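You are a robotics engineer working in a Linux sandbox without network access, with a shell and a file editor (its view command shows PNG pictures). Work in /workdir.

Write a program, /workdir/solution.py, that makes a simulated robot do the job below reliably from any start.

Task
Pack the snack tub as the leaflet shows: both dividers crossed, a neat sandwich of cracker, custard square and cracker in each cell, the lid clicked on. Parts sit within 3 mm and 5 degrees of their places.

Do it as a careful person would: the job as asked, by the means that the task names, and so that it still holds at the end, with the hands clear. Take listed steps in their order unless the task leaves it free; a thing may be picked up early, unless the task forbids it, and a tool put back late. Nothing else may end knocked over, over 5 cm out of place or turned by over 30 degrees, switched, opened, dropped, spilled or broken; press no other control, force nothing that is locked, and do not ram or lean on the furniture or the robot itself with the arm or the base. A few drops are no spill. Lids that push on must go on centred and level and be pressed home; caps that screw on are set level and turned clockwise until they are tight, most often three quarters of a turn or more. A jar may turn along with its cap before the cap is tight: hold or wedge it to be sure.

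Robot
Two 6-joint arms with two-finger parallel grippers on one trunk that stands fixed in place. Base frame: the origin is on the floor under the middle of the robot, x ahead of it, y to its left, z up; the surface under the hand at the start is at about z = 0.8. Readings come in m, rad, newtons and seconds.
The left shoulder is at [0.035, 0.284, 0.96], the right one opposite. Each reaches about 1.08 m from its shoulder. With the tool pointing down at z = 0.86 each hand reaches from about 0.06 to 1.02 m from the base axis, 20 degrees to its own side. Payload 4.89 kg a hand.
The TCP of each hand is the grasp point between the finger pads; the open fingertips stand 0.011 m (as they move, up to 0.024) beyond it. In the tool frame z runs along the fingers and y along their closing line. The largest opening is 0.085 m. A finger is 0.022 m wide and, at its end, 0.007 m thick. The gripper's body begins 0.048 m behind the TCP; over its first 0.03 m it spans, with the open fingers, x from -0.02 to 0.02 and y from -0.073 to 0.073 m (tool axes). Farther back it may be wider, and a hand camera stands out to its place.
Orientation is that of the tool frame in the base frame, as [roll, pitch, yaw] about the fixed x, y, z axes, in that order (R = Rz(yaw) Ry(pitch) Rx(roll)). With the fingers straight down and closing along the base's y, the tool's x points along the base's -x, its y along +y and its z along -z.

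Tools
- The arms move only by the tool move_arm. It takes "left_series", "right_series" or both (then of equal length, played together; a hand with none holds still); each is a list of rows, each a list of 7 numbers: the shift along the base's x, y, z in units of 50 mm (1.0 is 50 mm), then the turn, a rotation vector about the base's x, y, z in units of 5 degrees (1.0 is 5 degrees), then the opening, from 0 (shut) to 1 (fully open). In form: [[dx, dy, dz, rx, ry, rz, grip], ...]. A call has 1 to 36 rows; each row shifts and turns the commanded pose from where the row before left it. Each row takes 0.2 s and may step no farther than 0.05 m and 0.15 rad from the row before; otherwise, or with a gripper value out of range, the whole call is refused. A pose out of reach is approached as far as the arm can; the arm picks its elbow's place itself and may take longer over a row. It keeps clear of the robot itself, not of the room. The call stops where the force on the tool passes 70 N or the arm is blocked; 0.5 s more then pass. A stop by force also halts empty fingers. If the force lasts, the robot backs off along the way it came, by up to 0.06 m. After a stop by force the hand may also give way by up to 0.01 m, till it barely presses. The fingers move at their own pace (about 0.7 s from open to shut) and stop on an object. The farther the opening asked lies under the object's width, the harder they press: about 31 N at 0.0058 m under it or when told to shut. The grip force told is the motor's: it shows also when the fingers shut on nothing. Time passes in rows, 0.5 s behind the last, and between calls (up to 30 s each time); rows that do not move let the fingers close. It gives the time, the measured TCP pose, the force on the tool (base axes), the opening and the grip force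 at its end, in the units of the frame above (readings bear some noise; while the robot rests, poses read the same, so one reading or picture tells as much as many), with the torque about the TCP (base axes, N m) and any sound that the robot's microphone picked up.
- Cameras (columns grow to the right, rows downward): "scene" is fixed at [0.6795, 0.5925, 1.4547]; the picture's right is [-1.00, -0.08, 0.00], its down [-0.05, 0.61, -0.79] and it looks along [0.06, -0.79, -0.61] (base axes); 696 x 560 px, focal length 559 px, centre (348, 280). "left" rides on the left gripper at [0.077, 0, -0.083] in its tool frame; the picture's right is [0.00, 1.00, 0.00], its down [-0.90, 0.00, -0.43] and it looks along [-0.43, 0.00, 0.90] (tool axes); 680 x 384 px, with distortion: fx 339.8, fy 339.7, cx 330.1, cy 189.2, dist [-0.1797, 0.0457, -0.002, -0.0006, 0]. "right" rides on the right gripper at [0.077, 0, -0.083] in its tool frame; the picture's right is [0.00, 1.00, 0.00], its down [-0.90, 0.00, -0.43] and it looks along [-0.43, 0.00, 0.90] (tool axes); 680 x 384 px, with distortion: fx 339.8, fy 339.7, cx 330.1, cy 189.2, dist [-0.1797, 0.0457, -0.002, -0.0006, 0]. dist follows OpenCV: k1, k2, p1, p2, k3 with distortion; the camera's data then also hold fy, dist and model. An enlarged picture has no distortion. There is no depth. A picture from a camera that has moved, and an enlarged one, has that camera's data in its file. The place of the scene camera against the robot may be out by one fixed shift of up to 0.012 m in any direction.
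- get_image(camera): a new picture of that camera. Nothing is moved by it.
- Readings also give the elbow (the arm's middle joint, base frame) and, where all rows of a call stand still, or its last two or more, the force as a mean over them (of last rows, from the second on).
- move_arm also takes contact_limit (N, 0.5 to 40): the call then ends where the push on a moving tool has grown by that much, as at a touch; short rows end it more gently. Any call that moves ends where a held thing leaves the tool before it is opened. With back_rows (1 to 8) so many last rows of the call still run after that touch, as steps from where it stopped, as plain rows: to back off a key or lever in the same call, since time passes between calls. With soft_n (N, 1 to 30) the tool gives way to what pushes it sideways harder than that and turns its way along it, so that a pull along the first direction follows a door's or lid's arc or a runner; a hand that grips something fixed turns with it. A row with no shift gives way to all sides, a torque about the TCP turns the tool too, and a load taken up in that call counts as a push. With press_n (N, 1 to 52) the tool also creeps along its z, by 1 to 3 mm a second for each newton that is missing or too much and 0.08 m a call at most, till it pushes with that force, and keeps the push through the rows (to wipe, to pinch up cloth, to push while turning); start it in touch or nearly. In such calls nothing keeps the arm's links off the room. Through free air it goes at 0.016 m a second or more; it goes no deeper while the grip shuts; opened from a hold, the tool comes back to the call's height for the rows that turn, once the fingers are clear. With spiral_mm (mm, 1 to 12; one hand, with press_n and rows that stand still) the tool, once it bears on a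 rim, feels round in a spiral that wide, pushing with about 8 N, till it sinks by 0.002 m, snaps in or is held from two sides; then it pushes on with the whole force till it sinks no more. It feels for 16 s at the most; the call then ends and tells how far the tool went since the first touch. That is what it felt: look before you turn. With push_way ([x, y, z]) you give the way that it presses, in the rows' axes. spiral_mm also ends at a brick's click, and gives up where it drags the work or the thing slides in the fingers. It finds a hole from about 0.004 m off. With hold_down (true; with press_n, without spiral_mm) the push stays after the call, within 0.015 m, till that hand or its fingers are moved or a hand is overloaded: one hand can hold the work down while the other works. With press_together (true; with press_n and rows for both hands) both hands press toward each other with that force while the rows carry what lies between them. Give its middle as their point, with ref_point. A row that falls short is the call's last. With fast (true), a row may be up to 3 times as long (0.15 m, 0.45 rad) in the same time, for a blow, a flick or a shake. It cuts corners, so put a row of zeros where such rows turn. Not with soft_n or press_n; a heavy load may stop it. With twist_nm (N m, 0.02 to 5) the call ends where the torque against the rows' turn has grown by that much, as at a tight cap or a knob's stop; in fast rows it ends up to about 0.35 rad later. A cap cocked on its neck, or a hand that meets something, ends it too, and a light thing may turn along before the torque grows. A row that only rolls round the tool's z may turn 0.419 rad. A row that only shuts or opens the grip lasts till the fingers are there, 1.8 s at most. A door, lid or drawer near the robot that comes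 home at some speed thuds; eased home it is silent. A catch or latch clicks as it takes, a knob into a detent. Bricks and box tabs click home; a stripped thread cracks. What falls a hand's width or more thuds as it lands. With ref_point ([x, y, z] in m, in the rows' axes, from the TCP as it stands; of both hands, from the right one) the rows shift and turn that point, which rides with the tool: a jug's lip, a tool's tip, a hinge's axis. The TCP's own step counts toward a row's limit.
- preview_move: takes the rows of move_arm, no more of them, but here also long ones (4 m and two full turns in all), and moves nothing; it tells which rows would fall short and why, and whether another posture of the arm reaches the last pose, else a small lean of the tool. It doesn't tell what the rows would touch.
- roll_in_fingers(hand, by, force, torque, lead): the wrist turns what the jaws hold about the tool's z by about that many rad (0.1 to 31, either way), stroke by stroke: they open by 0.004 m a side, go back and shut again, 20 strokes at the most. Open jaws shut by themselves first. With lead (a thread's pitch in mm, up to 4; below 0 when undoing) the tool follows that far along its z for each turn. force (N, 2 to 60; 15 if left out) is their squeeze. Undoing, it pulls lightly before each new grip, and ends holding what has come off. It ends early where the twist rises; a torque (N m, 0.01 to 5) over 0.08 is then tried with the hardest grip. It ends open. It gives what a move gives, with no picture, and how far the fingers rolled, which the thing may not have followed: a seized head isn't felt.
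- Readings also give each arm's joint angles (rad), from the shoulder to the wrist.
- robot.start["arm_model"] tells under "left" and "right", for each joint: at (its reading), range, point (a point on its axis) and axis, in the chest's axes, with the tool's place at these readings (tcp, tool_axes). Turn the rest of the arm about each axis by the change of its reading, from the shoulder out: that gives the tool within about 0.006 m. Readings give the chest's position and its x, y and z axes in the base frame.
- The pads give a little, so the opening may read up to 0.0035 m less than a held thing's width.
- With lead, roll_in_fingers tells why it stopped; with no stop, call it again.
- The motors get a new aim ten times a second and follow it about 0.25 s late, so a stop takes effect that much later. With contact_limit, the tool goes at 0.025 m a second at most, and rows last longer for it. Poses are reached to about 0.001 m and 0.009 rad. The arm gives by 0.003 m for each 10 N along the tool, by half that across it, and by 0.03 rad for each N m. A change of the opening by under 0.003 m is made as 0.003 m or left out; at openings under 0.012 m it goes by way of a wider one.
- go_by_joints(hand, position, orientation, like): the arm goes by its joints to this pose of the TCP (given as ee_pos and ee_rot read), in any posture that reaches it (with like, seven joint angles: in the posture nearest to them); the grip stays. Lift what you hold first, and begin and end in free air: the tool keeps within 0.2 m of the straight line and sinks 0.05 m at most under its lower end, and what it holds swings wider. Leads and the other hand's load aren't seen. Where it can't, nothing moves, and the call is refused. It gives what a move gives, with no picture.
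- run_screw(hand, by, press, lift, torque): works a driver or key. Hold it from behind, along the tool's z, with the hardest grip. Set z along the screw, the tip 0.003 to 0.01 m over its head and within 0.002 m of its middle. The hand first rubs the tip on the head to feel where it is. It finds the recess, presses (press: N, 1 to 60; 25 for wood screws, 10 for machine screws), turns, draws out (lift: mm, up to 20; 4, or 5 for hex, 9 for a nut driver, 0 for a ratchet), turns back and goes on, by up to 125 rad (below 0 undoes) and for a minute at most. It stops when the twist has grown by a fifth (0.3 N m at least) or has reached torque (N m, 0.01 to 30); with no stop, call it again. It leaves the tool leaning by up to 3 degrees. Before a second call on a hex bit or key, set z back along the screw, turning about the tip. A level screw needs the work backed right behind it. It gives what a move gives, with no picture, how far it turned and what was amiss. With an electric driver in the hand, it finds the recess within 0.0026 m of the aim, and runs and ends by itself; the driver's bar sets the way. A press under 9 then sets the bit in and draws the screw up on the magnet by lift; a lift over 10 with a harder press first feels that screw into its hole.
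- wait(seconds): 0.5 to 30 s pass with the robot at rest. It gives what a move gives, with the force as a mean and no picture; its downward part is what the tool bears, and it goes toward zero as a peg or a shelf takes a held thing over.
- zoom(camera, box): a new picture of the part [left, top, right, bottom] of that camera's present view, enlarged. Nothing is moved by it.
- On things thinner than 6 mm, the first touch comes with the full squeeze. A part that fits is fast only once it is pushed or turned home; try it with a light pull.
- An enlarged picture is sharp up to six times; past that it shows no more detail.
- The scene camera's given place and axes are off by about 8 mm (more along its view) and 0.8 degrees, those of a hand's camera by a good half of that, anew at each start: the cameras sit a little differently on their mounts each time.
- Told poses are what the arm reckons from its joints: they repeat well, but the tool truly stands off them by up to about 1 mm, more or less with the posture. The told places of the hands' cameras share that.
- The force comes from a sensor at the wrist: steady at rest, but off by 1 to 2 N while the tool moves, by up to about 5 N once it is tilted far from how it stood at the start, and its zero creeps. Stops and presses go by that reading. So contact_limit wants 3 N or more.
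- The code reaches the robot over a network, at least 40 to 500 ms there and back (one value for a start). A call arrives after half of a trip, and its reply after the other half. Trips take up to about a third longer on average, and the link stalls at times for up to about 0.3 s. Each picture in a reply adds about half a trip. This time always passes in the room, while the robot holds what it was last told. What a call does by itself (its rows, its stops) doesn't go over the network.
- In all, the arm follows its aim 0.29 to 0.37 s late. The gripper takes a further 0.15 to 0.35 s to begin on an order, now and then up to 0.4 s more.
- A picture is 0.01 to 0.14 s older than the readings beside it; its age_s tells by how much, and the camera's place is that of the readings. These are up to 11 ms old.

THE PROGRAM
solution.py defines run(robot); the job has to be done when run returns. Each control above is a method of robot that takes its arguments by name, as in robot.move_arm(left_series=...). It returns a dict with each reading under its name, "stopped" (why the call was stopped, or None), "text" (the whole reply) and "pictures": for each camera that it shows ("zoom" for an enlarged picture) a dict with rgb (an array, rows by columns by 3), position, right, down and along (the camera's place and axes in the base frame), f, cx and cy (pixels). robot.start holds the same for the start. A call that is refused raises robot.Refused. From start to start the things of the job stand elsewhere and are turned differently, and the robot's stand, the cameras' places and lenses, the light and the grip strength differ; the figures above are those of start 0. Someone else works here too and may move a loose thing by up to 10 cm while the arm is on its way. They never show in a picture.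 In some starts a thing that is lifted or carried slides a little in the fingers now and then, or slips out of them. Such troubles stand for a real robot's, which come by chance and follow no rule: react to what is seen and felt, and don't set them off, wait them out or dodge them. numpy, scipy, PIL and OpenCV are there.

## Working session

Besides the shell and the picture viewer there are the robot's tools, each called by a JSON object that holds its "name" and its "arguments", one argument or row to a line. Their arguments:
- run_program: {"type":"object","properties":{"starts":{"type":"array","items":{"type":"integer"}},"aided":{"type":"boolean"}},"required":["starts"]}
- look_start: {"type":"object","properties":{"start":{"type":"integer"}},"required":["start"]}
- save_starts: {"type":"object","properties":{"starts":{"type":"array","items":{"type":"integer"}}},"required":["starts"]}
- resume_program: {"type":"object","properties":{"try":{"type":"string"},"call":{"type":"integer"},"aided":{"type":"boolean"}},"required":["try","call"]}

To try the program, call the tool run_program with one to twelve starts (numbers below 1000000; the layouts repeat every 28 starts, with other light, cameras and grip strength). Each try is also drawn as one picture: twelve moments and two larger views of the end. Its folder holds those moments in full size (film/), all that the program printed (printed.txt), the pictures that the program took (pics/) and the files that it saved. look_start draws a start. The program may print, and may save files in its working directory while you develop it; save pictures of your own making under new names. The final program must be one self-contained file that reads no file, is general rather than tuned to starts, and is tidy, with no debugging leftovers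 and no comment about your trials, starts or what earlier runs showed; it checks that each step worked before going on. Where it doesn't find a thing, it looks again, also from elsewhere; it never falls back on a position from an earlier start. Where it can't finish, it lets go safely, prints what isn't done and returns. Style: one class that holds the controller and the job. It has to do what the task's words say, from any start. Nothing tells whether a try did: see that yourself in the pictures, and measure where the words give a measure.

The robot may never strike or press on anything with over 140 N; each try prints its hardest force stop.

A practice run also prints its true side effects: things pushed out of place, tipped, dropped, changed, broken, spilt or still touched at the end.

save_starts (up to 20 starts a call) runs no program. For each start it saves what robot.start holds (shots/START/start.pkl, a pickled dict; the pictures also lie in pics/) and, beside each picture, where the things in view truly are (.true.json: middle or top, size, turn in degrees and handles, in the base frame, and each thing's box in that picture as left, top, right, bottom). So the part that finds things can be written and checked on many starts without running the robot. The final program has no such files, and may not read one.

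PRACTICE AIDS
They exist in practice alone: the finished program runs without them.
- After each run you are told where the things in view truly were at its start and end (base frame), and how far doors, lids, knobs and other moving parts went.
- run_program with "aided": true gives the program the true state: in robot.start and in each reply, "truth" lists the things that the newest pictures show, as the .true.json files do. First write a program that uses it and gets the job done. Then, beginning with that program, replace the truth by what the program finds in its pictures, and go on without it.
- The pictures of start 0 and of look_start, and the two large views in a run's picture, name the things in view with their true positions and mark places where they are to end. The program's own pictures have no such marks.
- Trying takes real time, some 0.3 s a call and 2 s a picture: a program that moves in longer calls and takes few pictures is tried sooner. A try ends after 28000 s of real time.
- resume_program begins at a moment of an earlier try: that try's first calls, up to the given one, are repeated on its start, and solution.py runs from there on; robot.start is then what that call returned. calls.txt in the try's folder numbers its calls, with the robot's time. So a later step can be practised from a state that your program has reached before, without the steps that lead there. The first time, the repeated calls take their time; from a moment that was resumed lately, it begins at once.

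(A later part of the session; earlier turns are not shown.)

```bash
cd /workdir; cat src/c_fit.py
```

```text
# ---------------------------------------------------------------- parts and their looks

def part(name, size, top=0.0, count=1, corner=0.0, bevel=(0, 0), hue=(0, 0), spread=(1, 1), cue=(0, 0, 0)):
    """A box with rounded corners and edges (bevel: top, foot). top: how far over the table to look
    for it; hue: log(R/G), log(G/B) against the table's colour; cue: weights of R, G, B that
    rise from its surroundings into the part."""
    return SimpleNamespace(name=name, size=np.array(size), top=TABLE_Z + top, count=count, corner=corner,
                           bevel=bevel, hue=np.array(hue), spread=np.array(spread), cue=np.array(cue, np.float32),
                           thin=size[1] < 0.01, period=90.0 if size[0] == size[1] else 180.0)


TUB = part("tub", (0.1966, 0.1466, 0.046), 0.030, 1, 0.009, (0.0008, 0.003),
           (-0.105, -0.25), (0.06, 0.10), (-0.25, -0.75, 1))
LID = part("lid", (0.205, 0.155, 0.012), 0.016, 1, 0.013, (0.004, 0.001),
           (-0.60, 0.17), (0.32, 0.20), (-0.7, 1, -0.3))
CRACKER = part("cracker", (0.0609, 0.0609, 0.0056), 0.0194, 8, 0.005, (0.001, 0.0017),
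               (0.09, 0.37), (0.065, 0.16), (0.3, 0.9, -1))
CUSTARD = part("custard square", (0.0569, 0.0569, 0.011), 0.016, 4, 0.004, (0.001, 0.0017),
               (-0.05, 0.27), (0.045, 0.16), (-0.5, 1.2, -0.6))
WHITE = dict(hue=(-0.07, -0.11), spread=(0.05, 0.06), cue=(-0.3, 0.3, 0.6))
LONG = part("long divider", (0.1896, 0.003, 0.030), 0.038, **WHITE)
SHORT = part("short divider", (0.1394, 0.003, 0.030), 0.038, **WHITE)
BOARD = part("board", (0.170, 0.130, 0.008), 0.008, hue=(-0.70, -0.60), spread=(0.40, 0.25))


def on_any_ground(kind):
    """The same part, with any step in colour counting as its edge."""
    return SimpleNamespace(**{**vars(kind), "cue": None})


def hues(rgb):
    logs = np.log(np.maximum(rgb, 0) + 3.0)
    return np.stack([logs[..., 0] - logs[..., 1], logs[..., 1] - logs[..., 2]], -1)


def table_colour(views):
    """The commonest beige in the views, with green as 1: it serves as the white point."""
    pixels = np.concatenate([cv2.blur(v.rgb, (5, 5))[::4, ::4][v.clear[::4, ::4] > 0] for v in views])
    found = hues(pixels[(pixels[:, 1] > 80) & (pixels.max(1) < 240)])
    centre = np.array([0.10, 0.18])
    for width in (0.08, 0.06, 0.04, 0.03, 0.03, 0.03):
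        weights = np.exp(-0.5 * (((found - centre) / [0.6 * width, width]) ** 2).sum(1)) + 1e-12
        centre = weights @ found / weights.sum()
    return np.array([np.exp(centre[0]), 1.0, np.exp(-centre[1])], np.float32)


def likeness(view, kind):
    """How well each pixel's colour matches the part, from 0 to 1."""
    if kind.name not in view.cues:
        smooth = cv2.GaussianBlur(view.rgb, (0, 0), 1.0)
        off = (((hues(smooth) - kind.hue) / kind.spread) ** 2).sum(2)
        dark = 0.6 * view.light if kind.thin else 30
        lit = np.clip((smooth.max(2) - dark) / 20, 0, 1)
        view.cues[kind.name] = (lit / (1 + off ** 3)).astype(np.float32)
    return view.cues[kind.name]


def footprint(kind, pose, margin=0.0):
    """The corners of the part's outline on the table."""
    half = kind.size[:2] / 2 + margin
    return apply(pose, [[half[0] * a, half[1] * b, 0] for a, b in ((1, 1), (-1, 1), (-1, -1), (1, -1))])[:, :2]


def hide_part(view, kind, pose, margin=3):
    view.clear[silhouette_mask(view, apply(pose, box_corners(-kind.size / 2, kind.size / 2)), margin)] = 0


def mosaic(views, images, grid):
    """The images laid onto a plane, near views weighing most, and where any of them shows it."""
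    total, weights = 0.0, 0.0
    for view, image in zip(views, images):
        pixels, local = project(view, grid), apply(inverse(view.pose), grid)
        weight = sample(view.clear, pixels) * (local[..., 2] > 0.02) / (local ** 2).sum(2) ** 3
        total, weights = total + sample(image, pixels) * weight, weights + weight
    return (total / (weights + 1e-9)).astype(np.float32), (weights > 0).astype(np.float32)


def propose(views, kind, top, low, high, least):
    """Level poses, with the part's top at that height, where its colour fills its outline."""
    step = 0.0015 if kind.thin else 0.002 if kind.size[0] < 0.1 else 0.004
    middle, radius = np.add(low, high) / 2, np.linalg.norm(np.subtract(high, low)) / 2 + kind.size[0] / 2
    grid = plane_grid(middle - radius, middle + radius, step, top)
    contents = (CRACKER, CUSTARD) if kind is TUB else ()
    alike, seen = mosaic(views, [likeness(view, kind) + sum(0.5 * likeness(view, food) for food in contents)
                                 for view in views], grid)
    bright, _ = mosaic(views, [view.rgb @ kind.cue / view.light for view in views], grid)
    layers = np.dstack([alike, seen, bright])
    size, hub = len(grid), (len(grid) - 1) / 2
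    length, width = (2 * np.round((kind.size[:2] / step - 1) / 2) + 1).astype(int)
    best, best_yaw = np.zeros(seen.shape, np.float32), np.zeros(seen.shape)

    def total(image, rows, columns):
        return cv2.boxFilter(image, -1, (int(columns), int(rows)), normalize=False, borderType=cv2.BORDER_CONSTANT)

    def share(sums):
        return sums[..., 0] / (sums[..., 1] + 0.5)

    for yaw in np.arange(0.0, kind.period, 1.0 if kind.thin else 5.0):
        warp = cv2.getRotationMatrix2D((hub, hub), -yaw, 1.0)
        turned = cv2.warpAffine(layers, warp, (size, size))
        if kind.thin:
            # The top edge is a bright ridge whose white stops at both ends.
            line = cv2.blur(turned[..., 2], (1, 5))
            ridge = np.clip((line - np.maximum(np.roll(line, 3, 1), np.roll(line, -3, 1))) / 0.05, 0, 1)
            body = total(np.dstack([ridge * turned[..., 0], turned[..., 1]]), length, 1)
            stub, end = total(turned[..., 0] + 0.6 * (1 - turned[..., 1]), 7, 1) / 7, length // 2
            stops = [np.roll(stub, way * (end - 5), 0) - np.roll(stub, way * (end + 6), 0) for way in (1, -1)]
            score = share(body) * (0.75 + 0.75 * np.minimum(*stops))
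            cover = body[..., 1] / length
        else:
            body = total(turned, length, width)
            ring = total(turned, length + 8, width + 8) - body
            score = share(body) - share(ring)
            cover = np.minimum(body[..., 1] / (length * width), ring[..., 1] / (8 * (length + width + 8)))
        score = score * np.clip((cover - 0.4) / 0.35, 0, 1) * (0.7 + 0.3 * cover)
        score = cv2.warpAffine(score.astype(np.float32), warp, (size, size), flags=cv2.WARP_INVERSE_MAP)
        best_yaw[score > best] = yaw
        best = np.maximum(best, score)
    best *= ((grid[..., :2] >= low) & (grid[..., :2] <= high)).all(2)
    found = []
    while best.max() > least and len(found) < kind.count + 3:
        i, j = np.unravel_index(best.argmax(), best.shape)
        pose = flat_pose(*grid[i, j, :2], max(top - kind.size[2] / 2, TABLE_Z + kind.size[2] / 2), best_yaw[i, j])
        found.append((float(best[i, j]), pose))
        best[(abs(apply(inverse(pose), grid)[..., :2]) < np.maximum(0.8 * kind.size[:2], 0.02)).all(2)] = 0
    return found


# ---------------------------------------------------------------- fitting outlines

def outline(view, kind, pose):
    """Points on the part's contour as the camera sees it: place, direction, outward normal, side."""
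    eye = apply(inverse(pose), view.pose[:3, 3])
    rows = []
    for side, (axis, sign) in enumerate(((0, 1), (0, -1), (1, 1), (1, -1))):
        other = 1 - axis
        span = max(kind.size[other] / 2 - kind.corner - 0.002, 0.0)
        faces_eye = bool(sign * eye[axis] > kind.size[axis] / 2)
        if kind.thin and faces_eye and axis == 0:
            continue
        faces_eye &= not kind.thin
        half = kind.size / 2 - kind.bevel[faces_eye]
        count = int(np.clip(2 * span / 0.003, 1, 40))
        for offset in np.linspace(-span, span, count) if count > 1 else [0.0]:
            point, way, out = np.zeros(3), np.zeros(3), np.zeros(3)
            point[axis], point[other], point[2] = sign * half[axis], offset, -half[2] if faces_eye else half[2]
            way[other], out[axis], out[2] = 1, sign, -1 if faces_eye else 1
            rows.append((*point, *way, *out, side, faces_eye, kind.bevel[faces_eye]))
    rows = np.array(rows)
    points, ways, outs = apply(pose, rows[:, :3]), rows[:, 3:6] @ pose[:3, :3].T, rows[:, 6:9] @ pose[:3, :3].T
    normals = np.cross(points - view.pose[:3, 3], ways)
    normals *= (np.sign((normals * outs).sum(1)) / np.linalg.norm(normals, axis=1))[:, None]
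    return SimpleNamespace(points=points + rows[:, 11:] * normals, ways=ways, normals=normals,
                           side=rows[:, 9].astype(int), foot=rows[:, 10] > 0)


def edge_profiles(view, kind, edges, offsets):
    """For each contour point, how steeply the part's cue falls at each outward offset."""
    width = 0.001 if kind.corner else 0.0008
    spots = edges.points[:, None] + offsets[None, :, None] * edges.normals[:, None]
    pixels = [project(view, spots + slide * edges.ways[:, None]) for slide in (-width, 0, width)]
    colours = np.mean([sample(view.rgb, p) for p in pixels], 0)
    clear = np.min([sample(view.clear, p) for p in pixels], 0) > 0.99
    step = offsets[1] - offsets[0]
    pixel = step / np.median(np.linalg.norm(np.diff(pixels[1], axis=1), axis=2)).clip(1e-3)
    sigma = max(1.1 * pixel / step, 0.8)
    colours = cv2.GaussianBlur(colours, (2 * int(3 * sigma) + 1, 1), sigma, borderType=cv2.BORDER_REPLICATE)
    steps = -np.gradient(colours, axis=1) * sigma * 2.5 / view.light
    fall = np.linalg.norm(steps, axis=2) / 2 if kind.cue is None else steps @ kind.cue
    clear = cv2.erode(clear.astype(np.uint8), np.ones((1, 2 * int(2 * sigma) + 1))) > 0
    return fall * clear, clear, pixel


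def search_pose(views, kind, pose, shift, swing):
    """Slides and turns the outline over the pictures to where most of it lies on edges."""
    shift = np.array([shift, shift, 0.0] if np.isscalar(shift) else shift)
    step = max(shift.max() / 12, 0.0005)
    lever = np.linalg.norm(kind.size[:2]) / 2
    extent = 1.5 * shift.max() + np.radians(swing) * lever + 0.003
    offsets = np.arange(-extent, extent, step / 2)
    slides = [np.arange(-reach, reach + 1e-9, step) for reach in shift]
    turns = np.radians(np.linspace(-swing, swing, 2 * int(np.radians(swing) * lever / step / 1.5) + 1)) if swing else [0]
    trials = np.stack(np.meshgrid(*slides, turns, indexing="ij"), -1).reshape(-1, 4)
    score = np.zeros(len(trials))
    for view in views:
        edges = outline(view, kind, pose)
        fall, clear, _ = edge_profiles(view, kind, edges, offsets)
        fall = np.tanh(np.maximum(fall, 0) / 0.12) + 0.15 * ~clear
        sides = np.bincount(edges.side)[edges.side]
        swung = (np.cross(pose[:3, 2], edges.points - pose[:3, 3]) * edges.normals).sum(1)
        rates = np.column_stack([edges.normals @ pose[:3, :3], swung])
        for row, rate, weight in zip(fall, rates, np.sqrt(sides.max() / sides)):
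            score += weight * np.interp(trials @ rate, offsets, row)
    best = trials[score.argmax()]
    return pose @ flat_pose(*best[:3], np.degrees(best[3]))


def find_edges(view, kind, pose, window, growth=0.0):
    """The contour points with the offset and the trust of the edge found near each."""
    edges = outline(view, kind, pose)
    edges.points += growth * edges.normals
    offsets = np.arange(-window - 0.003, window + 0.003, 0.0002)
    fall, clear, pixel = edge_profiles(view, kind, edges, offsets)
    window = max(window, 1.5 * pixel)
    index = (fall * np.exp(-0.5 * (offsets / window) ** 2))[:, 1:-1].argmax(1) + 1
    rows = np.arange(len(fall))
    for _ in range(4):
        index = np.clip(index + np.sign(fall[rows, index + 1] - fall[rows, index - 1]).astype(int)
                        * (fall[rows, index] < np.maximum(fall[rows, index + 1], fall[rows, index - 1])),
                        1, len(offsets) - 2)
    before, peak, after = fall[rows, index - 1], fall[rows, index], fall[rows, index + 1]
    edges.offset = offsets[index] + 0.0001 * (before - after) / np.minimum(before - 2 * peak + after, -1e-9)
    edges.visible = clear[:, abs(offsets) < 0.0008].all(1)
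    found = edges.visible & (peak > 0.02) & (peak >= np.maximum(before, after)) & (before * after > 0)
    edges.offset[~found] = 0
    edges.found, edges.pixel, edges.strength = found, pixel, np.tanh(peak / 0.12)
    edges.trust = found * np.clip(peak / 0.08, 0, 1) * np.where(edges.foot, 0.5, 1.0) / max(0.4 * pixel, 0.0002)
    return edges


def freedom(x=1e-6, y=1e-6, z=1e-6, roll=1e-6, pitch=1e-6, yaw=1e-6):
    """How far a pose may be expected to be off along and about the part's own axes."""
    return np.array([x, y, z, roll, pitch, yaw])


LEVEL = freedom(0.02, 0.02, yaw=0.3)
FREE = freedom(0.02, 0.02, 0.01, 0.2, 0.2, 0.3)


def fit_pose(views, kind, pose, spread, shift=0.0, swing=0.0):
    """Fits the part's outline to the pictures. spread is its freedom; shift and swing widen the
    search. The outline may also grow or shrink a little, since light and blur shift all edges alike."""
    prior, growth, spread = pose, 0.0, np.append(spread, 0.0003)
    if np.any(shift):
        pose = search_pose(views, kind, pose, shift, swing)
    loose = spread[3:5].max() > 0.05 or spread[2] > 0.003
    for window in ((0.003, 0.002) if loose else ()) + (0.0015, 0.001, 0.0007):
        found = [find_edges(view, kind, pose, window, growth) for view in views]
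        points, normals, offsets, trust = (np.concatenate([getattr(e, key) for e in found])
                                           for key in ("points", "normals", "offset", "trust"))
        pixel = np.concatenate([np.full(len(e.points), e.pixel) for e in found])
        local, facing = apply(inverse(pose), points), normals @ pose[:3, :3]
        rates = np.column_stack([facing, np.cross(local, facing), np.ones(len(local))])
        drift = inverse(prior) @ pose
        drift = np.concatenate([drift[:3, 3], Rotation.from_matrix(drift[:3, :3]).as_rotvec(), [growth]])
        twist = np.zeros(7)
        for scale in (2.0, 1.0, 0.6, 0.4):
            miss = (offsets - rates @ twist) / np.maximum(scale * window, 0.6 * pixel)
            weights = 0.25 * trust ** 2 / (1 + miss ** 2) ** 2
            normal = rates.T @ (rates * weights[:, None]) + np.diag(spread ** -2.0)
            twist = np.linalg.solve(normal, rates.T @ (weights * offsets) - drift / spread ** 2)
        pose, growth = pose @ small_move(twist[:6]), growth + twist[6]
    miss = offsets - rates @ twist
    visible, hit, strength = (np.concatenate([getattr(e, key) for e in found]) for key in ("visible", "found", "strength"))
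    agree = hit & (abs(miss) < np.maximum(0.0007, pixel))
    return SimpleNamespace(pose=pose, seen=visible.mean(), support=agree.sum() / max(visible.sum(), 1),
                           strength=strength[agree].sum() / max(visible.sum(), 1), growth=growth)


def in_sight(view, kind, pose):
    """The share of the part's top that the view shows."""
    spots = apply(pose, plane_grid(-kind.size / 2, kind.size / 2 + 1e-6, kind.size[0] / 6, kind.size[2] / 2))
    return float(np.mean(sample(view.clear, project(view, spots)) * (apply(inverse(view.pose), spots)[..., 2] > 0.02)))


def detect(views, kind, low, high, last=None):
    """Poses of the parts of this kind that the views show in that area, the surest first.
    last: a pose where one was before."""
    proposals = propose(views, kind, kind.top, low, high, 0.1 if kind is TUB else 0.6 if kind.thin else 0.4)
    if kind is LID:
        proposals += propose(views, kind, TABLE_Z + 0.052, low, high, 0.4)
    found = []
    for score, pose in [(0.5, last)] * (last is not None) + proposals:
        showing = [view for view in views if in_sight(view, kind, pose) > 0.4] or views
        if kind.period == 90.0:
            fit = fit_pose(showing, kind, pose, FREE, 0.004, 5)
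        elif kind is LID:
            fit = fit_pose(showing, kind, fit_pose(showing, kind, pose, FREE, 0.008, 6).pose, FREE)
        elif pose is last:
            fit = fit_pose(showing, kind, pose, LEVEL, 0.005, 2)
        else:
            fit = fit_pose(showing, kind, pose, LEVEL, 0.04 if kind is TUB else 0.012, 2 if kind.thin else 8)
        sure = fit.support > (0.58 if kind is TUB else 0.3 if kind.thin and score > 0.72 else 0.6 if kind.thin else 0.45) and fit.seen > 0.25
        if sure:
            found.append((fit.support + score, fit.pose))
    poses = []
    for _, pose in sorted(found, key=lambda item: -item[0]):
        if all(gap(pose, other) > 0.03 for other in poses):
            poses.append(pose)
    return poses


def end_offset(view, kind, pose):
    """How far along its x a divider, seen end-on over the blue tub, lies from the pose."""
    way = np.sign(apply(inverse(pose), view.pose[:3, 3])[0])
    offsets = np.arange(-0.020, 0.014, 0.0002)
    spots = [[[way * (kind.size[0] / 2 + offset), aside, -kind.size[2] / 2] for offset in offsets]
             for aside in (-0.007, 0.007, -0.001, 0.0, 0.001)]
    cue = sample(view.rgb, project(view, apply(pose, spots))) @ [0.5, 0.5, -0.8]
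    contrast = cue[2:].max(0) - cue[:2].mean(0)
    body = np.median(contrast[:30])
    if body < 0.06 * view.light:
        return 0.0
    return way * offsets[np.cumsum(np.clip(contrast / body, 0, 1) - 0.5).argmax()]
```

```bash
cd /workdir; cat src/d_plan.py
```

```text
# ---------------------------------------------------------------- reach

ARM_BASE = {"right": np.array([0.06, -0.42, 0.96]), "left": np.array([0.06, 0.42, 0.96])}
LONGEST_SPAN = 0.808
WIDEST_YAW = 128.0
CAMERA = pose_of([0.077, 0.0, -0.083], turn("y", -25.486) @ turn("z", 90))


def span(hand, positions, rotation):
    """How far upper arm and forearm must span for the tool to stand at each position."""
    along = rotation[:, 2]
    wrist = np.asarray(positions) - 0.242 * along - ARM_BASE[hand]
    aside = np.arcsin(0.134 / np.hypot(wrist[..., 0], wrist[..., 1])) * (1 if hand == "right" else -1)
    heading = np.arctan2(wrist[..., 1], wrist[..., 0]) - aside
    ahead = np.stack([np.cos(heading), np.sin(heading), 0 * heading], -1)
    link = np.cross(along, np.cross(UP, ahead))
    wrist = wrist - 0.1 * link / np.linalg.norm(link, axis=-1, keepdims=True)
    return np.hypot((wrist * ahead).sum(-1), wrist[..., 2])


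def reaches(hand, tool):
    return abs(tool_yaw(tool)) < WIDEST_YAW and span(hand, tool[:3, 3], tool[:3, :3]) <= LONGEST_SPAN


def drawn_in(hand, tool):
    """The pose, moved toward the arm's base as far as it is out of reach."""
    inward = (ARM_BASE[hand] - tool[:3, 3]) * [1, 1, 0]
    while (excess := span(hand, tool[:3, 3], tool[:3, :3]) - LONGEST_SPAN - 0.002) > 0:
        tool = shifted(tool, inward / np.linalg.norm(inward) * (excess + 0.0002))
    return tool


def viewpoint(target, yaw, lean, distance, roll=0.0):
    """The tool pose whose camera looks at the target from that distance."""
    camera = pose_of(target, tool_rotation(yaw, lean, roll) @ CAMERA[:3, :3])
    return camera @ pose_of([0, 0, -distance]) @ inverse(CAMERA)


# ---------------------------------------------------------------- places and grasps

RIM_Z = TABLE_Z + TUB.size[2]
TUB_FLOOR, TUB_WALL, RIB_HEIGHT = 0.0036, 0.003, 0.022
FINGER_DEPTH = 0.0392
LEANS = (0.0, 5.0, 10.0, 15.0, 20.0)
HANDLE = np.array([0.071, 0.014, 0.016])
RACK = part("rack", (0.340, 0.135, 0.014))
STAND = part("divider stand", (0.120, 0.095, 0.018))
WALLS = [(part("wall", (TUB.size[axis], TUB_WALL, TUB.size[2])),
          flat_pose(0, 0, 0, 90 * axis) @ pose_of([0, side * (TUB.size[1 - axis] - TUB_WALL) / 2, 0]))
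         for axis in (0, 1) for side in (1, -1)]


def place_in_tub(kind, x, y, over_floor, yaw):
    """A part's place in the tub's frame. The fingers close along the place's y."""
    return flat_pose(x, y, TUB_FLOOR + over_floor + (kind.size[2] - TUB.size[2]) / 2, yaw)


CELLS = [(x, y) for x in (-0.0485, 0.0485) for y in (-0.036, 0.036)]
LAYERS = [(CRACKER, 0.0), (CUSTARD, CRACKER.size[2]), (CRACKER, CRACKER.size[2] + CUSTARD.size[2])]
STEPS = [(LONG, place_in_tub(LONG, 0, 0, 0, 0)), (SHORT, place_in_tub(SHORT, 0, 0, 0, 90))]
STEPS += [(kind, place_in_tub(kind, x, y, height, 90)) for kind, height in LAYERS for x, y in CELLS]
STEPS += [(LID, place_in_tub(LID, 0, 0, 0.034, 0))]


def grasp(tips, yaw, lean, width, ready, squeeze, release, cost=0.0):
    """tool: the tool's pose in the part's frame; then the openings before, in and after the grip."""
    tool = pose_of(tips, tool_rotation(yaw, lean)) @ pose_of([0, 0, -tip_length(width)])
    return SimpleNamespace(tool=tool, width=width, ready=ready, squeeze=squeeze, release=release,
                           cost=cost + abs(lean) / 10)


def grasps(kind):
    """The ways to hold a part; its symmetric turns come on top."""
    half = kind.size / 2
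    for lean in LEANS:
        corner = 0.011 * np.sin(np.radians(lean))
        if kind is CRACKER:
            for ready, cost in ((0.069, 0.0), (0.065, 0.5)):
                yield grasp([0, 0, corner + 0.0008 - half[2]], 0, lean, kind.size[1], ready, 0.0575, 0.0635, cost)
        elif kind is CUSTARD:
            for ready, cost in ((0.066, 0.0), (0.062, 0.5)):
                yield grasp([0, 0, corner + 0.002 - half[2]], 0, lean, kind.size[1], ready, 0.054, 0.061, cost)
        elif kind is LID:
            yield grasp([0, 0, corner + 0.002 + half[2]], 90, lean, HANDLE[0], MAX_OPENING, 0.0, 0.080)
        elif kind.thin:
            # Held off its middle, so that the camera sees the near end and the fingers miss the crossing.
            yield grasp([-0.030 if kind is LONG else -0.020, 0, 0.001], 0, lean, kind.size[1], 0.022, 0.0, 0.016)
        else:
            for yaw, wall in ((0, half[1] - TUB_WALL / 2), (90, half[0] - TUB_WALL / 2)):
                for side in (1, -1):
                    for along in (0.0, 0.035, -0.035):
                        tips = turn("z", yaw) @ [along, side * wall, half[2] - 0.016]
                        yield grasp(tips, yaw, lean, TUB_WALL, 0.022, 0.0, 0.018, 20 * abs(along) + yaw / 300)


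def turns_of(pose, period):
    return [pose @ flat_pose(0, 0, 0, angle) for angle in np.arange(0, 360, period)]


def underside(kind, pose):
    return apply(pose, box_corners(-kind.size / 2, kind.size / 2))[:, 2].min()


def top_of(kind, pose):
    return 2 * pose[2, 3] - underside(kind, pose) + HANDLE[2] * (kind is LID)


def over_rim(kind, pose):
    """The part's pose just clear of the tub's rim."""
    return shifted(pose, UP * max(RIM_Z + 0.005 - underside(kind, pose), 0.0))


def way_in(kind, start, goal, tub):
    """Shifts from the goal to the waypoints by which food comes to its cell, square over a long wall."""
    (x, y), (goal_x, goal_y) = (apply(inverse(tub), pose[:3, 3])[:2] for pose in (start, goal))
    if kind.period > 90.0 or flat_gap(kind, goal, TUB, tub) > 0 or flat_gap(kind, start, TUB, tub) < 0:
        return []
    side = np.sign(y if abs(y) > 0.04 else apply(inverse(tub), ARM_BASE["right"])[1]) * (TUB.size[1] / 2 + 0.05)
    spots = [(x, side)] * bool(y / side < 1) + [(goal_x, side)]
    return [tub[:3, :2] @ [a - goal_x, b - goal_y] for a, b in spots]


def distance_to(kind, pose, points):
    """Signed distance of points from a part's box."""
    beyond = abs(apply(inverse(pose), points)) - kind.size / 2
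    return np.linalg.norm(np.maximum(beyond, 0), axis=-1) + np.minimum(beyond.max(-1), 0)


def finger_clearance(tool, opening, obstacles):
    """The least distance of the fingers from the obstacles, sideways or above them."""
    points = np.concatenate([np.stack(np.meshgrid(*np.linspace(low, high, 6).T), -1).reshape(-1, 3)
                             for low, high in finger_boxes(opening)])
    points = apply(tool, np.concatenate([points, points * [1, -1, 1]]))
    return min([0.02] + [distance_to(kind, pose, points).min() for kind, pose in obstacles])


def rim_points(kind, pose, margin=0.0):
    """Points all round a part's outline, at the height of its middle."""
    corners = footprint(kind, pose, margin)
    points = np.linspace(corners, np.roll(corners, 1, 0), 12).reshape(-1, 2)
    return np.column_stack([points, np.full(len(points), pose[2, 3])])


def flat_gap(kind, pose, other_kind, other):
    """The gap between two parts as seen from above; below zero where they overlap."""
    a, b = flat_pose(*pose[:2, 3], 0, yaw_of(pose)), flat_pose(*other[:2, 3], 0, yaw_of(other))
    return min(distance_to(other_kind, b, rim_points(kind, a)).min(), distance_to(kind, a, rim_points(other_kind, b)).min())


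def packing_effort(hand, tub, shifts):
    """For the tub moved by each shift, how much the tool must lean to get to all its places."""
    needs = []
    for kind, place in STEPS[:6] + STEPS[-1:]:
        need = np.full(len(shifts), np.inf)
        for goal in turns_of(over_rim(kind, tub @ place), 180):
            for hold in grasps(kind):
                tool = goal @ hold.tool
                if abs(tool_yaw(tool)) < WIDEST_YAW - 8:
                    within = span(hand, tool[:3, 3] + shifts, tool[:3, :3]) < LONGEST_SPAN - 0.006
                    need[within] = np.minimum(need[within], hold.cost)
        needs.append(need)
    return np.max(needs, 0) + np.mean(needs, 0)
```

```bash
cd /workdir; cat src/e_job.py
```

```text
# ---------------------------------------------------------------- the robot

PACKER, HELPER = "right", "left"
PARTS = (TUB, LID, CRACKER, CUSTARD, LONG, SHORT)
BENCH = (np.array([0.45, -0.80]), np.array([1.08, 0.45]))
PARKED = {"right": (0.46, -0.50, 1.08), "left": (0.46, 0.50, 1.08)}
OVERVIEW = {"right": [(0.62, -0.10, 0), (0.82, -0.12, 12), (0.82, -0.45, 12), (0.60, -0.45, 0)],
            "left": [(0.62, 0.15, 0), (0.82, 0.15, 12)]}
CALIBRATION_VIEWS = [(0, -25, 0.20, 0), (0, 0, 0.24, 0), (80, -10, 0.22, 0), (40, -15, 0.30, 15),
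                     (0, 15, 0.30, 0), (-40, -15, 0.30, -15), (-80, -10, 0.22, 0)]
VIEW_PAIRS = [(80, -15), (70, -8), (50, 0), (25, 0), (25, 10), (25, 20)]
TRAVEL_Z = 0.885
WRIST_SENSOR = 0.15
TOUCH_FORCE, TOUCH_TORQUE = 2.0, 0.07
NUDGES = (0.0009, 0.0017, 0.0025, 0.0033)


class SnackPacker:
    """The arms' controller and the packing job.

    All poses are kept as the hand cameras see them. A LookupError means that a thing is not
    where or as it was thought to be and is answered by looking again; a RuntimeError ends the job.
    """

    def __init__(self, robot):
        self.robot, self.reply = robot, robot.start
        self.hands = {name: SimpleNamespace(aim=self.told_pose(name), error=np.zeros(6), opening=MAX_OPENING,
                                            seat=None, rise=0.0, white=np.ones(3, np.float32), load=None)
                      for name in ARM_BASE}
        self.known = {kind.name: [] for kind in PARTS}
        self.fixtures = []
        self.tub_views = []
        self.packed = []

    # ------------------------------------------------------------ moving

    def told_pose(self, hand):
        rotation = Rotation.from_euler("xyz", self.reply[hand + "_ee_rot"]).as_matrix()
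        return pose_of(self.reply[hand + "_ee_pos"], rotation)

    def tool(self, hand):
        """Where the tool stands: its aim and the error that the last picture showed."""
        arm = self.hands[hand]
        return pose_of(arm.aim[:3, 3] + arm.error[:3], small_move(arm.error)[:3, :3] @ arm.aim[:3, :3])

    def play(self, hand, rows, **options):
        """Plays rows of shifts and turns; True if they ran to their end."""
        arm = self.hands[hand]
        for first in range(0, len(rows), 36):
            batch = np.array(rows[first:first + 36])
            series = np.column_stack([batch[:, :3] / 0.05, np.degrees(batch[:, 3:]) / 5,
                                      np.full(len(batch), arm.opening / MAX_OPENING)])
            self.reply = self.robot.move_arm(**{hand + "_series": series.tolist()}, **options)
            if self.reply["stopped"]:
                arm.aim = self.told_pose(hand)
                return False
            for row in batch:
                arm.aim = pose_of(arm.aim[:3, 3] + row[:3], small_move(row)[:3, :3] @ arm.aim[:3, :3])
        return True

    def glide(self, hand, *poses, step=0.04, **options):
        """Runs the tool along straight lines through the poses; True if it arrived."""
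        rows, at = [], self.tool(hand)
        for goal in poses:
            start = at
            spin = Rotation.from_matrix(goal[:3, :3] @ start[:3, :3].T).as_rotvec()
            shift = goal[:3, 3] - start[:3, 3]
            count = int(np.ceil(max(np.linalg.norm(shift) / step, np.linalg.norm(spin) / min(0.13, 5 * step), 1e-6)))
            for share in np.linspace(0, 1, count + 1)[1:]:
                rotation = Rotation.from_rotvec(share * spin).as_matrix() @ start[:3, :3]
                next_pose = drawn_in(hand, pose_of(start[:3, 3] + share * shift, rotation))
                rows.append([*(next_pose[:3, 3] - at[:3, 3]), *(spin / count)])
                at = next_pose
        return self.play(hand, rows + [np.zeros(6)], **options)

    def move(self, hand, *poses, **options):
        if not self.glide(hand, *poses, **options):
            raise LookupError("the arm was stopped: " + str(self.reply["stopped"]))

    def travel(self, hand, goal, height=TRAVEL_Z, **options):
        """Goes up, over and down; wide turns are made nearer to the robot and never through its back."""
        start = self.tool(hand)
        if gap(start, goal) < 0.01 and abs(tool_yaw(goal) - tool_yaw(start)) < 10:
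            return self.move(hand, goal, **options)
        way = [shifted(pose, UP * max(height - pose[2, 3], 0.0)) for pose in (start, goal)]
        swing = tool_yaw(goal) - tool_yaw(start)
        if abs(swing) > 100:
            way.insert(1, pose_of((way[0][:3, 3] + way[1][:3, 3]) / 2 - [0.05, 0, 0], turn("z", swing / 2) @ start[:3, :3]))
        return self.move(hand, *way, goal, **options)

    def set_opening(self, hand, opening):
        """Moves the fingers alone and gives the opening that they came to."""
        self.hands[hand].opening = opening
        for _ in range(3):
            if self.play(hand, [np.zeros(6)]):
                break
        return self.reply[hand + "_gripper_width"]

    def park(self, hand):
        self.travel(hand, pose_of(PARKED[hand], tool_rotation(0)), 1.05)

    def take_turn(self, hand):
        """Clears the other arm out of this one's way."""
        other = HELPER if hand == PACKER else PACKER
        if np.linalg.norm(self.tool(other)[:3, 3] - PARKED[other]) > 0.02:
            self.park(other)

    # ------------------------------------------------------------ seeing

    def look(self, hand):
        """A new view from the hand. It also renews the tool's error and the pose of what it holds."""
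        arm = self.hands[hand]
        picture = self.robot.get_image(camera=hand)["pictures"][hand]
        view = make_view(picture, np.eye(4) if arm.seat is None else arm.seat, arm.rise)
        view.rgb /= arm.white
        tool = view.told @ inverse(CAMERA)
        spin = Rotation.from_matrix(tool[:3, :3] @ arm.aim[:3, :3].T).as_rotvec()
        arm.error = np.concatenate([tool[:3, 3] - arm.aim[:3, 3], spin])
        hide_fingers(view, tool, self.reply[hand + "_gripper_width"], 16 if arm.seat is None else 5)
        if arm.load:
            self.measure_load(view, tool, arm.load)
        return view

    def measure_load(self, view, tool, load):
        """Fits the held part: first as the pads must have set it, then as it may have slid in them."""
        kind, pose = load.kind, tool @ load.pose
        if kind.thin or kind is TUB:
            fit = fit_pose([view], kind, pose, freedom(y=0.002, yaw=0.02))
            pose = fit.pose if fit.support > 0.8 else pose
        elif kind is LID:
            fit = fit_pose([view], on_any_ground(kind), pose, freedom(0.002, 0.003, yaw=0.02))
            slid = fit_pose([view], on_any_ground(kind), pose, freedom(0.002, 0.01, 0.005, 0.1, yaw=0.02), (0, 0.008, 0.01))
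            pose = slid.pose if slid.strength > fit.strength + 0.12 else fit.pose
        else:
            fit = fit_pose([view], on_any_ground(kind), pose, freedom(x=0.003))
            along = fit_pose([view], on_any_ground(kind), pose, freedom(x=0.01), (0.008, 0, 0))
            down = fit_pose([view], on_any_ground(kind), shifted(pose, -0.005 * UP), freedom(z=0.01), (0, 0, 0.006))
            if along.strength > fit.strength + 0.12:
                fit = along
            if down.strength > fit.strength + 0.07 and (pose - down.pose)[2, 3] > 0.0018:
                fit = down
            if fit is down or fit is along: print("   slid?", kind.name, ((inverse(pose) @ fit.pose)[:3, 3] * 1e3).round(1), round(fit.strength, 2))
            pose = fit.pose if fit.strength > 0.2 else pose
        load.pose = inverse(tool) @ pose
        hide_part(view, kind, pose)

    def look_round(self, hand, target, distance):
        """Two views of a point from opposite sides, as steep as the arm's reach allows."""
        heading = np.degrees(np.arctan2(*(target - ARM_BASE[hand])[1::-1]))
        if not self.hands[hand].load:
            self.hands[hand].opening = MAX_OPENING
        for swing, lean in VIEW_PAIRS:
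            poses = [viewpoint(target, np.clip(heading + side * swing, -120, 120), lean, distance) for side in (-1, 1)]
            if all(gap(pose, drawn_in(hand, pose)) < 0.015 for pose in poses):
                break
        views = []
        for pose in sorted(poses, key=lambda pose: abs(tool_yaw(pose) - tool_yaw(self.tool(hand)))):
            self.travel(hand, pose)
            views.append(self.look(hand))
        return views

    def scan(self, hand, count=None):
        self.take_turn(hand)
        views = []
        for x, y, lean in OVERVIEW[hand][:count]:
            self.travel(hand, pose_of([x, y, 1.08], tool_rotation(0, lean)))
            views.append(self.look(hand))
        return views

    def calibrate(self, hand):
        """Finds the camera's white point and seat, and the table's height, from views of the crackers."""
        arm = self.hands[hand]
        for count in (2, None):
            arm.white = np.ones(3, np.float32)
            views = self.scan(hand, count)
            arm.white = table_colour(views)
            for view in views:
                view.rgb /= arm.white
            crackers = [pose[:3, 3] for _, pose in propose(views, CRACKER, CRACKER.top, *BENCH, least=0.5)]
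            if len(crackers) < 4:
                continue
            middle = np.mean(sorted(crackers, key=lambda spot: np.linalg.norm(spot - ARM_BASE[hand]))[:4], 0)
            middle[2] = CRACKER.top
            views = []
            for yaw, lean, distance, roll in CALIBRATION_VIEWS:
                self.travel(hand, viewpoint(middle, yaw, lean, distance, roll))
                views.append(self.look(hand))
            solved = solve_seat(views, middle)
            heights = solved.points[abs(solved.points[:, 2] - CRACKER.top) < 0.006, 2] if solved else []
            if len(heights) > 15:
                arm.seat, arm.rise = solved.seat, CRACKER.top - np.median(heights)
                return
        raise RuntimeError(f"the {hand} camera could not be calibrated")

    def survey(self):
        """Looks over the whole bench and lists what lies on it."""
        views = self.scan(HELPER) + self.scan(PACKER)
        self.notice(views, TUB, *BENCH)
        for view in views:
            hide_part(view, TUB, self.tub, 4)
        for kind in PARTS[1:]:
            self.known[kind.name] = []
            stands = [at[:2, 3] for at in [at for other, at in self.fixtures if other is STAND] + self.known[LONG.name]]
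            if not (kind.thin and stands and self.notice(views, kind, stands[0] - 0.1, stands[0] + 0.1)):
                self.notice(views, kind, *BENCH)
            for view in views if kind is LONG and self.known[LONG.name] else ():
                hide_part(view, LONG, self.known[LONG.name][0])
        if not self.fixtures:
            self.find_fixtures(views)

    def find_fixtures(self, views):
        """The board by its colour; the rack and the stand by what they carry."""
        def box_round(kind, points):
            (x, y), size, yaw = cv2.minAreaRect(np.float32(points))
            return kind, flat_pose(x, y, TABLE_Z + kind.size[2] / 2, yaw + 90 * (size[1] > size[0]))

        grid = plane_grid(*BENCH, 0.002, BOARD.top)
        blue = (mosaic(views, [likeness(view, BOARD) for view in views], grid)[0] > 0.6).astype(np.uint8)
        blue = cv2.morphologyEx(blue, cv2.MORPH_OPEN, np.ones((3, 3)))
        count, labels, stats, _ = cv2.connectedComponentsWithStats(cv2.dilate(blue, np.ones((15, 15))))
        if count > 1:
            largest = labels == 1 + stats[1:, cv2.CC_STAT_AREA].argmax()
            self.fixtures.append(box_round(BOARD, grid[largest & (blue > 0)][:, :2]))
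        racked = [pose for pose in self.known[CRACKER.name] if abs(pose[2, 3] - CRACKER.top + 0.003) < 0.007]
        if racked:
            self.fixtures.append(box_round(RACK, np.concatenate([footprint(CRACKER, pose) for pose in racked])))
        dividers = self.known[LONG.name] + self.known[SHORT.name]
        if dividers:
            x, y = np.mean([pose[:2, 3] for pose in dividers], 0)
            self.fixtures.append((STAND, flat_pose(x, y, TABLE_Z + STAND.size[2] / 2, yaw_of(dividers[0]))))

    def notice(self, views, kind, low, high):
        """Renews the list of loose parts of one kind from what the views show of an area."""
        def is_packed(pose):
            places = [self.tub @ place for other, place in self.packed if other is kind]
            return any(gap(pose, at) < 0.015 and pose[2, 3] < at[2, 3] + 0.0025 for at in places)

        def should_show(pose):
            inside = (pose[:2, 3] > low + 0.01).all() and (pose[:2, 3] < high - 0.01).all()
            return inside and any(in_sight(view, kind, pose) > 0.9 for view in views)

        left = kind.count - sum(other is kind for other, _ in self.packed)
        last = self.tub if kind is TUB and self.known[TUB.name] else None
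        found = [pose for pose in detect(views, kind, low, high, last) if kind.period > 90.0 or not is_packed(pose)][:left]
        unseen = [pose for pose in self.known[kind.name]
                  if not should_show(pose) and all(gap(pose, other) > 0.04 for other in found)]
        if found and last is not None:
            found = [min(turns_of(found[0], 180), key=lambda pose: abs(wrap(yaw_of(pose) - yaw_of(last))))]
        self.known[kind.name] = (found + unseen)[:left]
        return found

    def locate(self, hand, kind, guess):
        """Measures the part nearest to a guessed pose from two close views; looks farther if need be."""
        near = 0.19 if kind.size[0] < 0.1 else 0.24
        for distance in (near, near, 0.33, near):
            target = guess[:3, 3]
            views = self.look_round(hand, target, distance)
            if kind.thin:
                for view in views:
                    hide_part(view, TUB, self.tub, 4)
            found = self.notice(views, kind, target[:2] - 0.13, target[:2] + 0.13)
            if found:
                pose = min(found, key=lambda pose: gap(pose, guess))
                if gap(pose, guess) < 0.03 and distance == near:
                    if kind is TUB:
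                        self.tub_views = views
                    return pose, views
                guess = pose
        raise LookupError(f"no {kind.name} is where one was seen")

    @property
    def tub(self):
        if not self.known[TUB.name]:
            raise LookupError("the tub is not in sight")
        return self.known[TUB.name][0]

    def track_tub(self, hand, view):
        """Checks the tub in a view and finds it anew if it was moved. True if it stayed."""
        fit = fit_pose([view], TUB, self.tub, freedom(0.001, 0.001, yaw=0.01))
        if fit.support > 0.6 and gap(fit.pose, self.tub) < 0.0015:
            self.known[TUB.name] = [fit_pose(self.tub_views + [view], TUB, self.tub, LEVEL).pose]
            return True
        self.locate(hand, TUB, self.tub)
        return False

    def obstacles(self, but):
        """All that stands on the table, except what is at the given pose."""
        loose = [(kind, pose) for kind in PARTS for pose in self.known[kind.name] if gap(pose, but) > 0.01]
< truncated lines 291-404 >
...)
        axes = self.tool(hand)[:3, :3]
        force, torque = self.reply[hand + "_wrist_force"] @ axes, self.reply[hand + "_torque"] @ axes
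        return np.array([self.reply[hand + "_mean force"][2], torque[1] + WRIST_SENSOR * force[0]])

    def sink(self, hand, depth, felt, limits, step=0.0006):
        """Feels its way down step by step; True if the held part came to bear within that depth.
        felt gathers the readings: their median stands for the part hanging free."""
        count = max(int(np.ceil(depth / step)), 1)
        for down in [0.0] + [depth / count] * count:
            felt.append(self.feel(hand, down))
            force, torque = (felt[-1] - np.median(felt[:-1] or felt, 0)) / limits
            if max(force, abs(torque)) > 1:
                return True
        return False

    def work_in(self, hand, goal, low_enough):
        """Lowers the held part toward its goal. Where it catches, it is lifted a little and tried
        farther and farther to either side. True if it got low enough."""
        load, felt, nudges, caught = self.hands[hand].load, [], [], np.inf
        while True:
            self.sink(hand, self.height_over(hand, goal) - low_enough + (0.002 if low_enough > 0.01 else 0.009),
                      felt, (TOUCH_FORCE, TOUCH_TORQUE if load.kind.thin else np.inf))
            height = self.height_over(hand, goal)
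            print("  caught at", round(height, 4), len(nudges))
            if height < low_enough:
                return True
            if caught - height > 0.002:
                along, across = (self.tool(hand) @ load.pose)[:3, :2].T * [1, 1, 0]
                ways = (along, across) if load.kind is LID else (along if height > RIB_HEIGHT + 0.005 else across,)
                offsets = [side * reach * way for reach in NUDGES for way in ways for side in (1, -1)]
                nudges, caught = list(np.diff([np.zeros(3)] + offsets, axis=0)), height
            if not nudges:
                return False
            lifted = shifted(self.tool(hand), (caught + 0.0025 - height) * UP)
            self.move(hand, lifted, lifted, shifted(lifted, nudges.pop(0)), step=0.001)

    def release(self, hand):
        """Lets go and lifts the fingers straight out."""
        arm = self.hands[hand]
        opening, arm.load = arm.load.hold.release, None
        self.set_opening(hand, opening)
        tool = self.tool(hand)
        self.move(hand, shifted(tool, 0.012 * UP), step=0.004)
        self.move(hand, shifted(tool, max(TRAVEL_Z - tool[2, 3], 0.03) * UP), step=0.012)

    def set_down(self, hand, goal):
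        """Puts the held part on the table or the rack."""
        kind = self.hands[hand].load.kind
        self.carry(hand, goal)
        self.look(hand)
        self.glide(hand, self.tool_for(hand, goal), step=0.002, contact_limit=4)
        self.release(hand)
        self.known[kind.name] = [goal] + self.known[kind.name][:kind.count - 1]

    # ------------------------------------------------------------ the job

    def better_spot(self, tub):
        """A free spot, and a grasp to get the tub there, where the arm reaches its cells with less effort."""
        obstacles = self.obstacles(tub)
        ground = cv2.convexHull(np.float32(np.concatenate([footprint(kind, pose) for kind, pose in obstacles + [(TUB, tub)]])))
        shifts = plane_grid((-0.2, -0.2), (0.2, 0.2), 0.005, 0.0).reshape(-1, 3)
        spots = []
        for angle in range(-90, 90, 5):
            turned = tub @ flat_pose(0, 0, 0, angle)
            costs = packing_effort(PACKER, turned, shifts) + 0.7 + 8 * np.linalg.norm(shifts, axis=1) + abs(angle) / 150
            spots += [(cost, turned, shift) for cost, shift in zip(costs, shifts) if np.isfinite(cost)]
        staying = packing_effort(PACKER, tub, np.zeros((1, 3)))[0]
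        for cost, turned, shift in sorted(spots, key=lambda spot: spot[0]):
            if cost > staying:
                return None
            goal = shifted(turned, shift)
            if all(cv2.pointPolygonTest(ground, tuple(corner), True) > -0.01 for corner in footprint(TUB, goal)) \
                    and all(flat_gap(TUB, goal, kind, pose) > (0.016 if kind is CUSTARD else 0.008)
                            for kind, pose in obstacles if gap(goal, pose) < 0.13 + kind.size[0]):
                choice = self.choose_grasp(PACKER, TUB, tub, goal)
                if choice:
                    return goal, choice
        if not np.isfinite(staying):
            raise RuntimeError("the tub can't be brought within reach")
        return None

    def make_tub_reachable(self):
        """Shifts and turns the tub, if need be, so that the arm gets to all its cells."""
        tub, views = self.locate(PACKER, TUB, self.tub)
        spot = self.better_spot(tub)
        if spot:
            goal, (hold, start) = spot
            self.pick(PACKER, TUB, start, views, hold)
            self.set_down(PACKER, goal)
            self.locate(PACKER, TUB, goal)

    def hand_across(self, kind, guess):
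        """The helping arm moves a part that is out of the packing arm's reach onto the rack."""
        self.take_turn(HELPER)
        pose, views = self.locate(HELPER, kind, guess)
        others = [(other, at) for other, at in self.obstacles(pose) if other is not RACK]
        for rack in [at for other, at in self.fixtures if other is RACK]:
            rack = max(turns_of(rack, 180), key=lambda at: at[1, 0])
            height = (RACK.size[2] + kind.size[2]) / 2
            if kind is LID:
                spots = [flat_pose(along, 0, height, 0) for along in (0.0, -0.03, 0.03, -0.06, 0.06)]
            else:
                spots = [flat_pose(x, y, height, 90) for x in (-0.045, -0.135, 0.045) for y in (0.035, -0.035)]
            for goal in [rack @ spot for spot in spots]:
                if all(flat_gap(kind, goal, other, at) > 0.004 for other, at in others):
                    choice = self.choose_grasp(HELPER, kind, pose, goal)
                    if choice:
                        self.pick(HELPER, kind, choice[1], views, choice[0])
                        self.set_down(HELPER, goal)
                        return
        raise RuntimeError(f"the {kind.name} is out of reach")

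    def fetch(self, kind, place):
        """Takes a part of this kind with a hand that can bring it to its place, and names that hand."""
        for _ in range(4):
            if not self.known[kind.name]:
                raise LookupError(f"no {kind.name} is in sight")
            guess = min(self.known[kind.name], key=lambda pose: (flat_gap(kind, pose, TUB, self.tub) > 0,
                                                                 np.linalg.norm(pose[:3, 3] - ARM_BASE[PACKER])))
            hand = next((hand for hand in ARM_BASE if self.choose_grasp(hand, kind, guess, self.tub @ place)), None)
            if hand is None:
                self.hand_across(kind, guess)
                continue
            self.take_turn(hand)
            if hand == HELPER:
                self.locate(hand, TUB, self.tub)
            pose, views = self.locate(hand, kind, guess)
            choice = self.choose_grasp(hand, kind, pose, self.tub @ place)
            if choice:
                self.pick(hand, kind, choice[1], views, choice[0])
                return hand
        raise LookupError(f"the {kind.name} stays out of reach")

    def gauge_divider(self, hand, goal):
        """Touches the rim with each end in turn, which shows how the divider hangs in the fingers."""
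        load = self.hands[hand].load
        ends = np.array([[way * (load.kind.size[0] / 2 - 0.004), 0, -load.kind.size[2] / 2] for way in (1, -1)])
        level = shifted(self.tool_for(hand, goal), (self.hover(load.kind, goal) - goal)[:3, 3])
        sags, lift = [], 0.016
        for end in ends:
            tool = shifted(level, (level @ load.pose)[:3, 0] * np.sign(end[0]) * 0.008 + lift * UP)
            self.move(hand, shifted(self.tool(hand), (tool - self.tool(hand))[2, 3] * UP), tool, step=0.01)
            if not self.sink(hand, lift + 0.022, [], (2 * TOUCH_FORCE, TOUCH_TORQUE), step=0.001):
                raise LookupError(f"the {load.kind.name} doesn't meet the rim")
            sags.append(apply(self.tool(hand) @ load.pose, end)[2] - RIM_Z + 0.0008)
            lift = abs(sags[0]) + 0.002
        print("   sags", np.round(sags, 4))
        self.move(hand, shifted(self.tool(hand), (max(sags) - sags[1] + 0.006) * UP), step=0.01)
        if max(np.abs(sags)) > 0.002:
            pitch = np.degrees((sags[0] - sags[1]) / (2 * ends[0, 0]))
            load.pose = load.pose @ pose_of([0, 0, -np.mean(sags)], turn("y", pitch))

    def insert_divider(self, hand, kind, place):
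        """Slants the divider, so that its ends find their grooves one by one, then sets it down level."""
        load = self.hands[hand].load
        self.carry(hand, self.tub @ place)
        self.gauge_divider(hand, self.tub @ place)
        slants = [place @ pose_of(np.zeros(3), turn("y", way * np.degrees(0.005 / kind.size[0]))) for way in (1, -1)]
        tools = [self.tool_for(hand, self.tub @ slant) for slant in slants]
        self.line_up(hand, slants[np.argmin([span(hand, tool[:3, 3], tool[:3, :3]) for tool in tools])], 0.0004)
        if not self.work_in(hand, self.tub @ place, RIB_HEIGHT - 0.0045):
            raise LookupError(f"the {kind.name} doesn't find its grooves")
        pose = self.tool(hand) @ load.pose
        self.move(hand, flat_pose(*pose[:3, 3], yaw_of(pose)) @ inverse(load.pose), step=0.002)
        if not self.work_in(hand, self.tub @ place, 0.006):
            raise LookupError(f"the {kind.name} doesn't go down")
        self.release(hand)

    def lay_food(self, hand, kind, place):
        """Lowers the part to its place, but no deeper than the fingers' links clear the rim."""
        self.carry(hand, self.tub @ place)
        self.line_up(hand, place, 0.0006)
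        goal = self.tub @ place
        end = max(RIM_Z - FINGER_DEPTH - underside(kind, goal), 0.0)
        self.move(hand, shifted(self.tool(hand), (0.008 - self.height_over(hand, goal)) * UP), step=0.002, contact_limit=4)
        touched = self.sink(hand, 0.008 - end, [], (TOUCH_FORCE, np.inf))
        print("   touch", touched, round(self.height_over(hand, goal), 4))
        if self.height_over(hand, goal) > 0.004:
            raise LookupError(f"something lies in the {kind.name}'s place")
        self.release(hand)

    def close_lid(self, hand, kind, place):
        """Nests the lid on the rim, presses it home and tries it with a light pull."""
        goal = self.tub @ place
        self.carry(hand, goal)
        for _ in range(2):
            self.look(hand)
            self.move(hand, shifted(self.tool_for(hand, goal), 0.015 * UP), step=0.005)
        bare = self.feel(hand)[0]
        if not self.work_in(hand, goal, 0.005) or self.height_over(hand, goal) < -0.002:
            raise LookupError("the lid doesn't nest on the tub")
        nested = self.tool(hand)
        for _ in range(20):
            force = self.feel(hand, 0.002)[0] - bare
            if "snap" in str(self.reply.get("heard")) or force > 45:
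                break
        print("   pressed", force, self.reply.get("heard"))
        self.move(hand, shifted(nested, 0.002 * UP), step=0.003)
        weight = bare - self.feel(hand)[0]
        print("   weight", weight)
        self.move(hand, shifted(nested, -0.002 * UP), step=0.001)
        if weight < 1.0:
            raise LookupError("the lid hasn't clicked on")
        self.release(hand)

    def sits_right(self, kind, place):
        """Looks into the tub: True if the part is at its place. Else any that lies there is listed as loose."""
        if kind is LID:
            return True
        before = self.tub
        self.take_turn(PACKER)
        tub, views = self.locate(PACKER, TUB, self.tub)
        goal = tub @ place
        if kind.thin:
            fit = fit_pose(views, kind, goal, freedom(y=0.005, z=0.003, pitch=0.03, yaw=0.05))
            found = [fit.pose] if fit.support > 0.6 else []
        else:
            for view in views:
                for divider, at in self.packed[:2]:
                    hide_part(view, divider, tub @ at, 1)
            found = self.notice(views, kind, tub[:2, 3] - 0.12, tub[:2, 3] + 0.12)
        for pose in found:
            off = inverse(goal) @ pose
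            if gap(pose, goal) < 0.02:
                print(kind.name, place[:2, 3], "off", (off[:3, 3] * 1e3).round(1), round(wrap(yaw_of(off), kind.period), 1),
                      round(tilt_of(off), 1), "tub moved", ((inverse(before) @ self.tub)[:2, 3] * 1e3).round(1))
            if gap(pose, goal) < 0.0022 and -0.0045 < (pose - goal)[2, 3] < 0.0025 and abs(wrap(yaw_of(off), kind.period)) < 3.5:
                self.known[kind.name] = [other for other in self.known[kind.name] if other is not pose]
                return True
        return False

    def holds(self, hand):
        return self.reply[hand + "_gripper_force"] > 0.7 and self.reply[hand + "_gripper_width"] > 0.001

    def empty_hands(self):
        """Puts back what a hand still holds and lifts both hands clear."""
        for hand, arm in self.hands.items():
            if arm.load and self.holds(hand):
                self.move(hand, shifted(self.tool(hand), max(TRAVEL_Z + 0.015 - self.tool(hand)[2, 3], 0) * UP), step=0.004)
                self.set_down(hand, arm.load.origin)
            else:
                arm.load = None
                self.set_opening(hand, min(self.reply[hand + "_gripper_width"] + 0.005, MAX_OPENING))
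                self.move(hand, shifted(self.tool(hand), max(TRAVEL_Z - self.tool(hand)[2, 3], 0) * UP), step=0.008)

    def pack(self, kind, place):
        """One step of the leaflet, tried again till the part is seen to sit right."""
        put = self.insert_divider if kind.thin else self.close_lid if kind is LID else self.lay_food
        troubled = False
        for _ in range(6):
            try:
                if troubled:
                    self.empty_hands()
                    self.survey()
                    troubled = False
                    if self.sits_right(kind, place):
                        return
                put(self.fetch(kind, place), kind, place)
                if self.sits_right(kind, place):
                    return
            except LookupError as trouble:
                print(f"Looking again: {trouble}.")
                troubled = True
        raise RuntimeError(f"the {kind.name} could not be put in its place")

    def run(self):
        for hand in (PACKER, HELPER):
            self.calibrate(hand)
        self.survey()
        self.make_tub_reachable()
        for kind, place in STEPS:
            self.pack(kind, place)
            self.packed.append((kind, place))
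        self.park(PACKER)


def run(robot):
    SnackPacker(robot).run()
```

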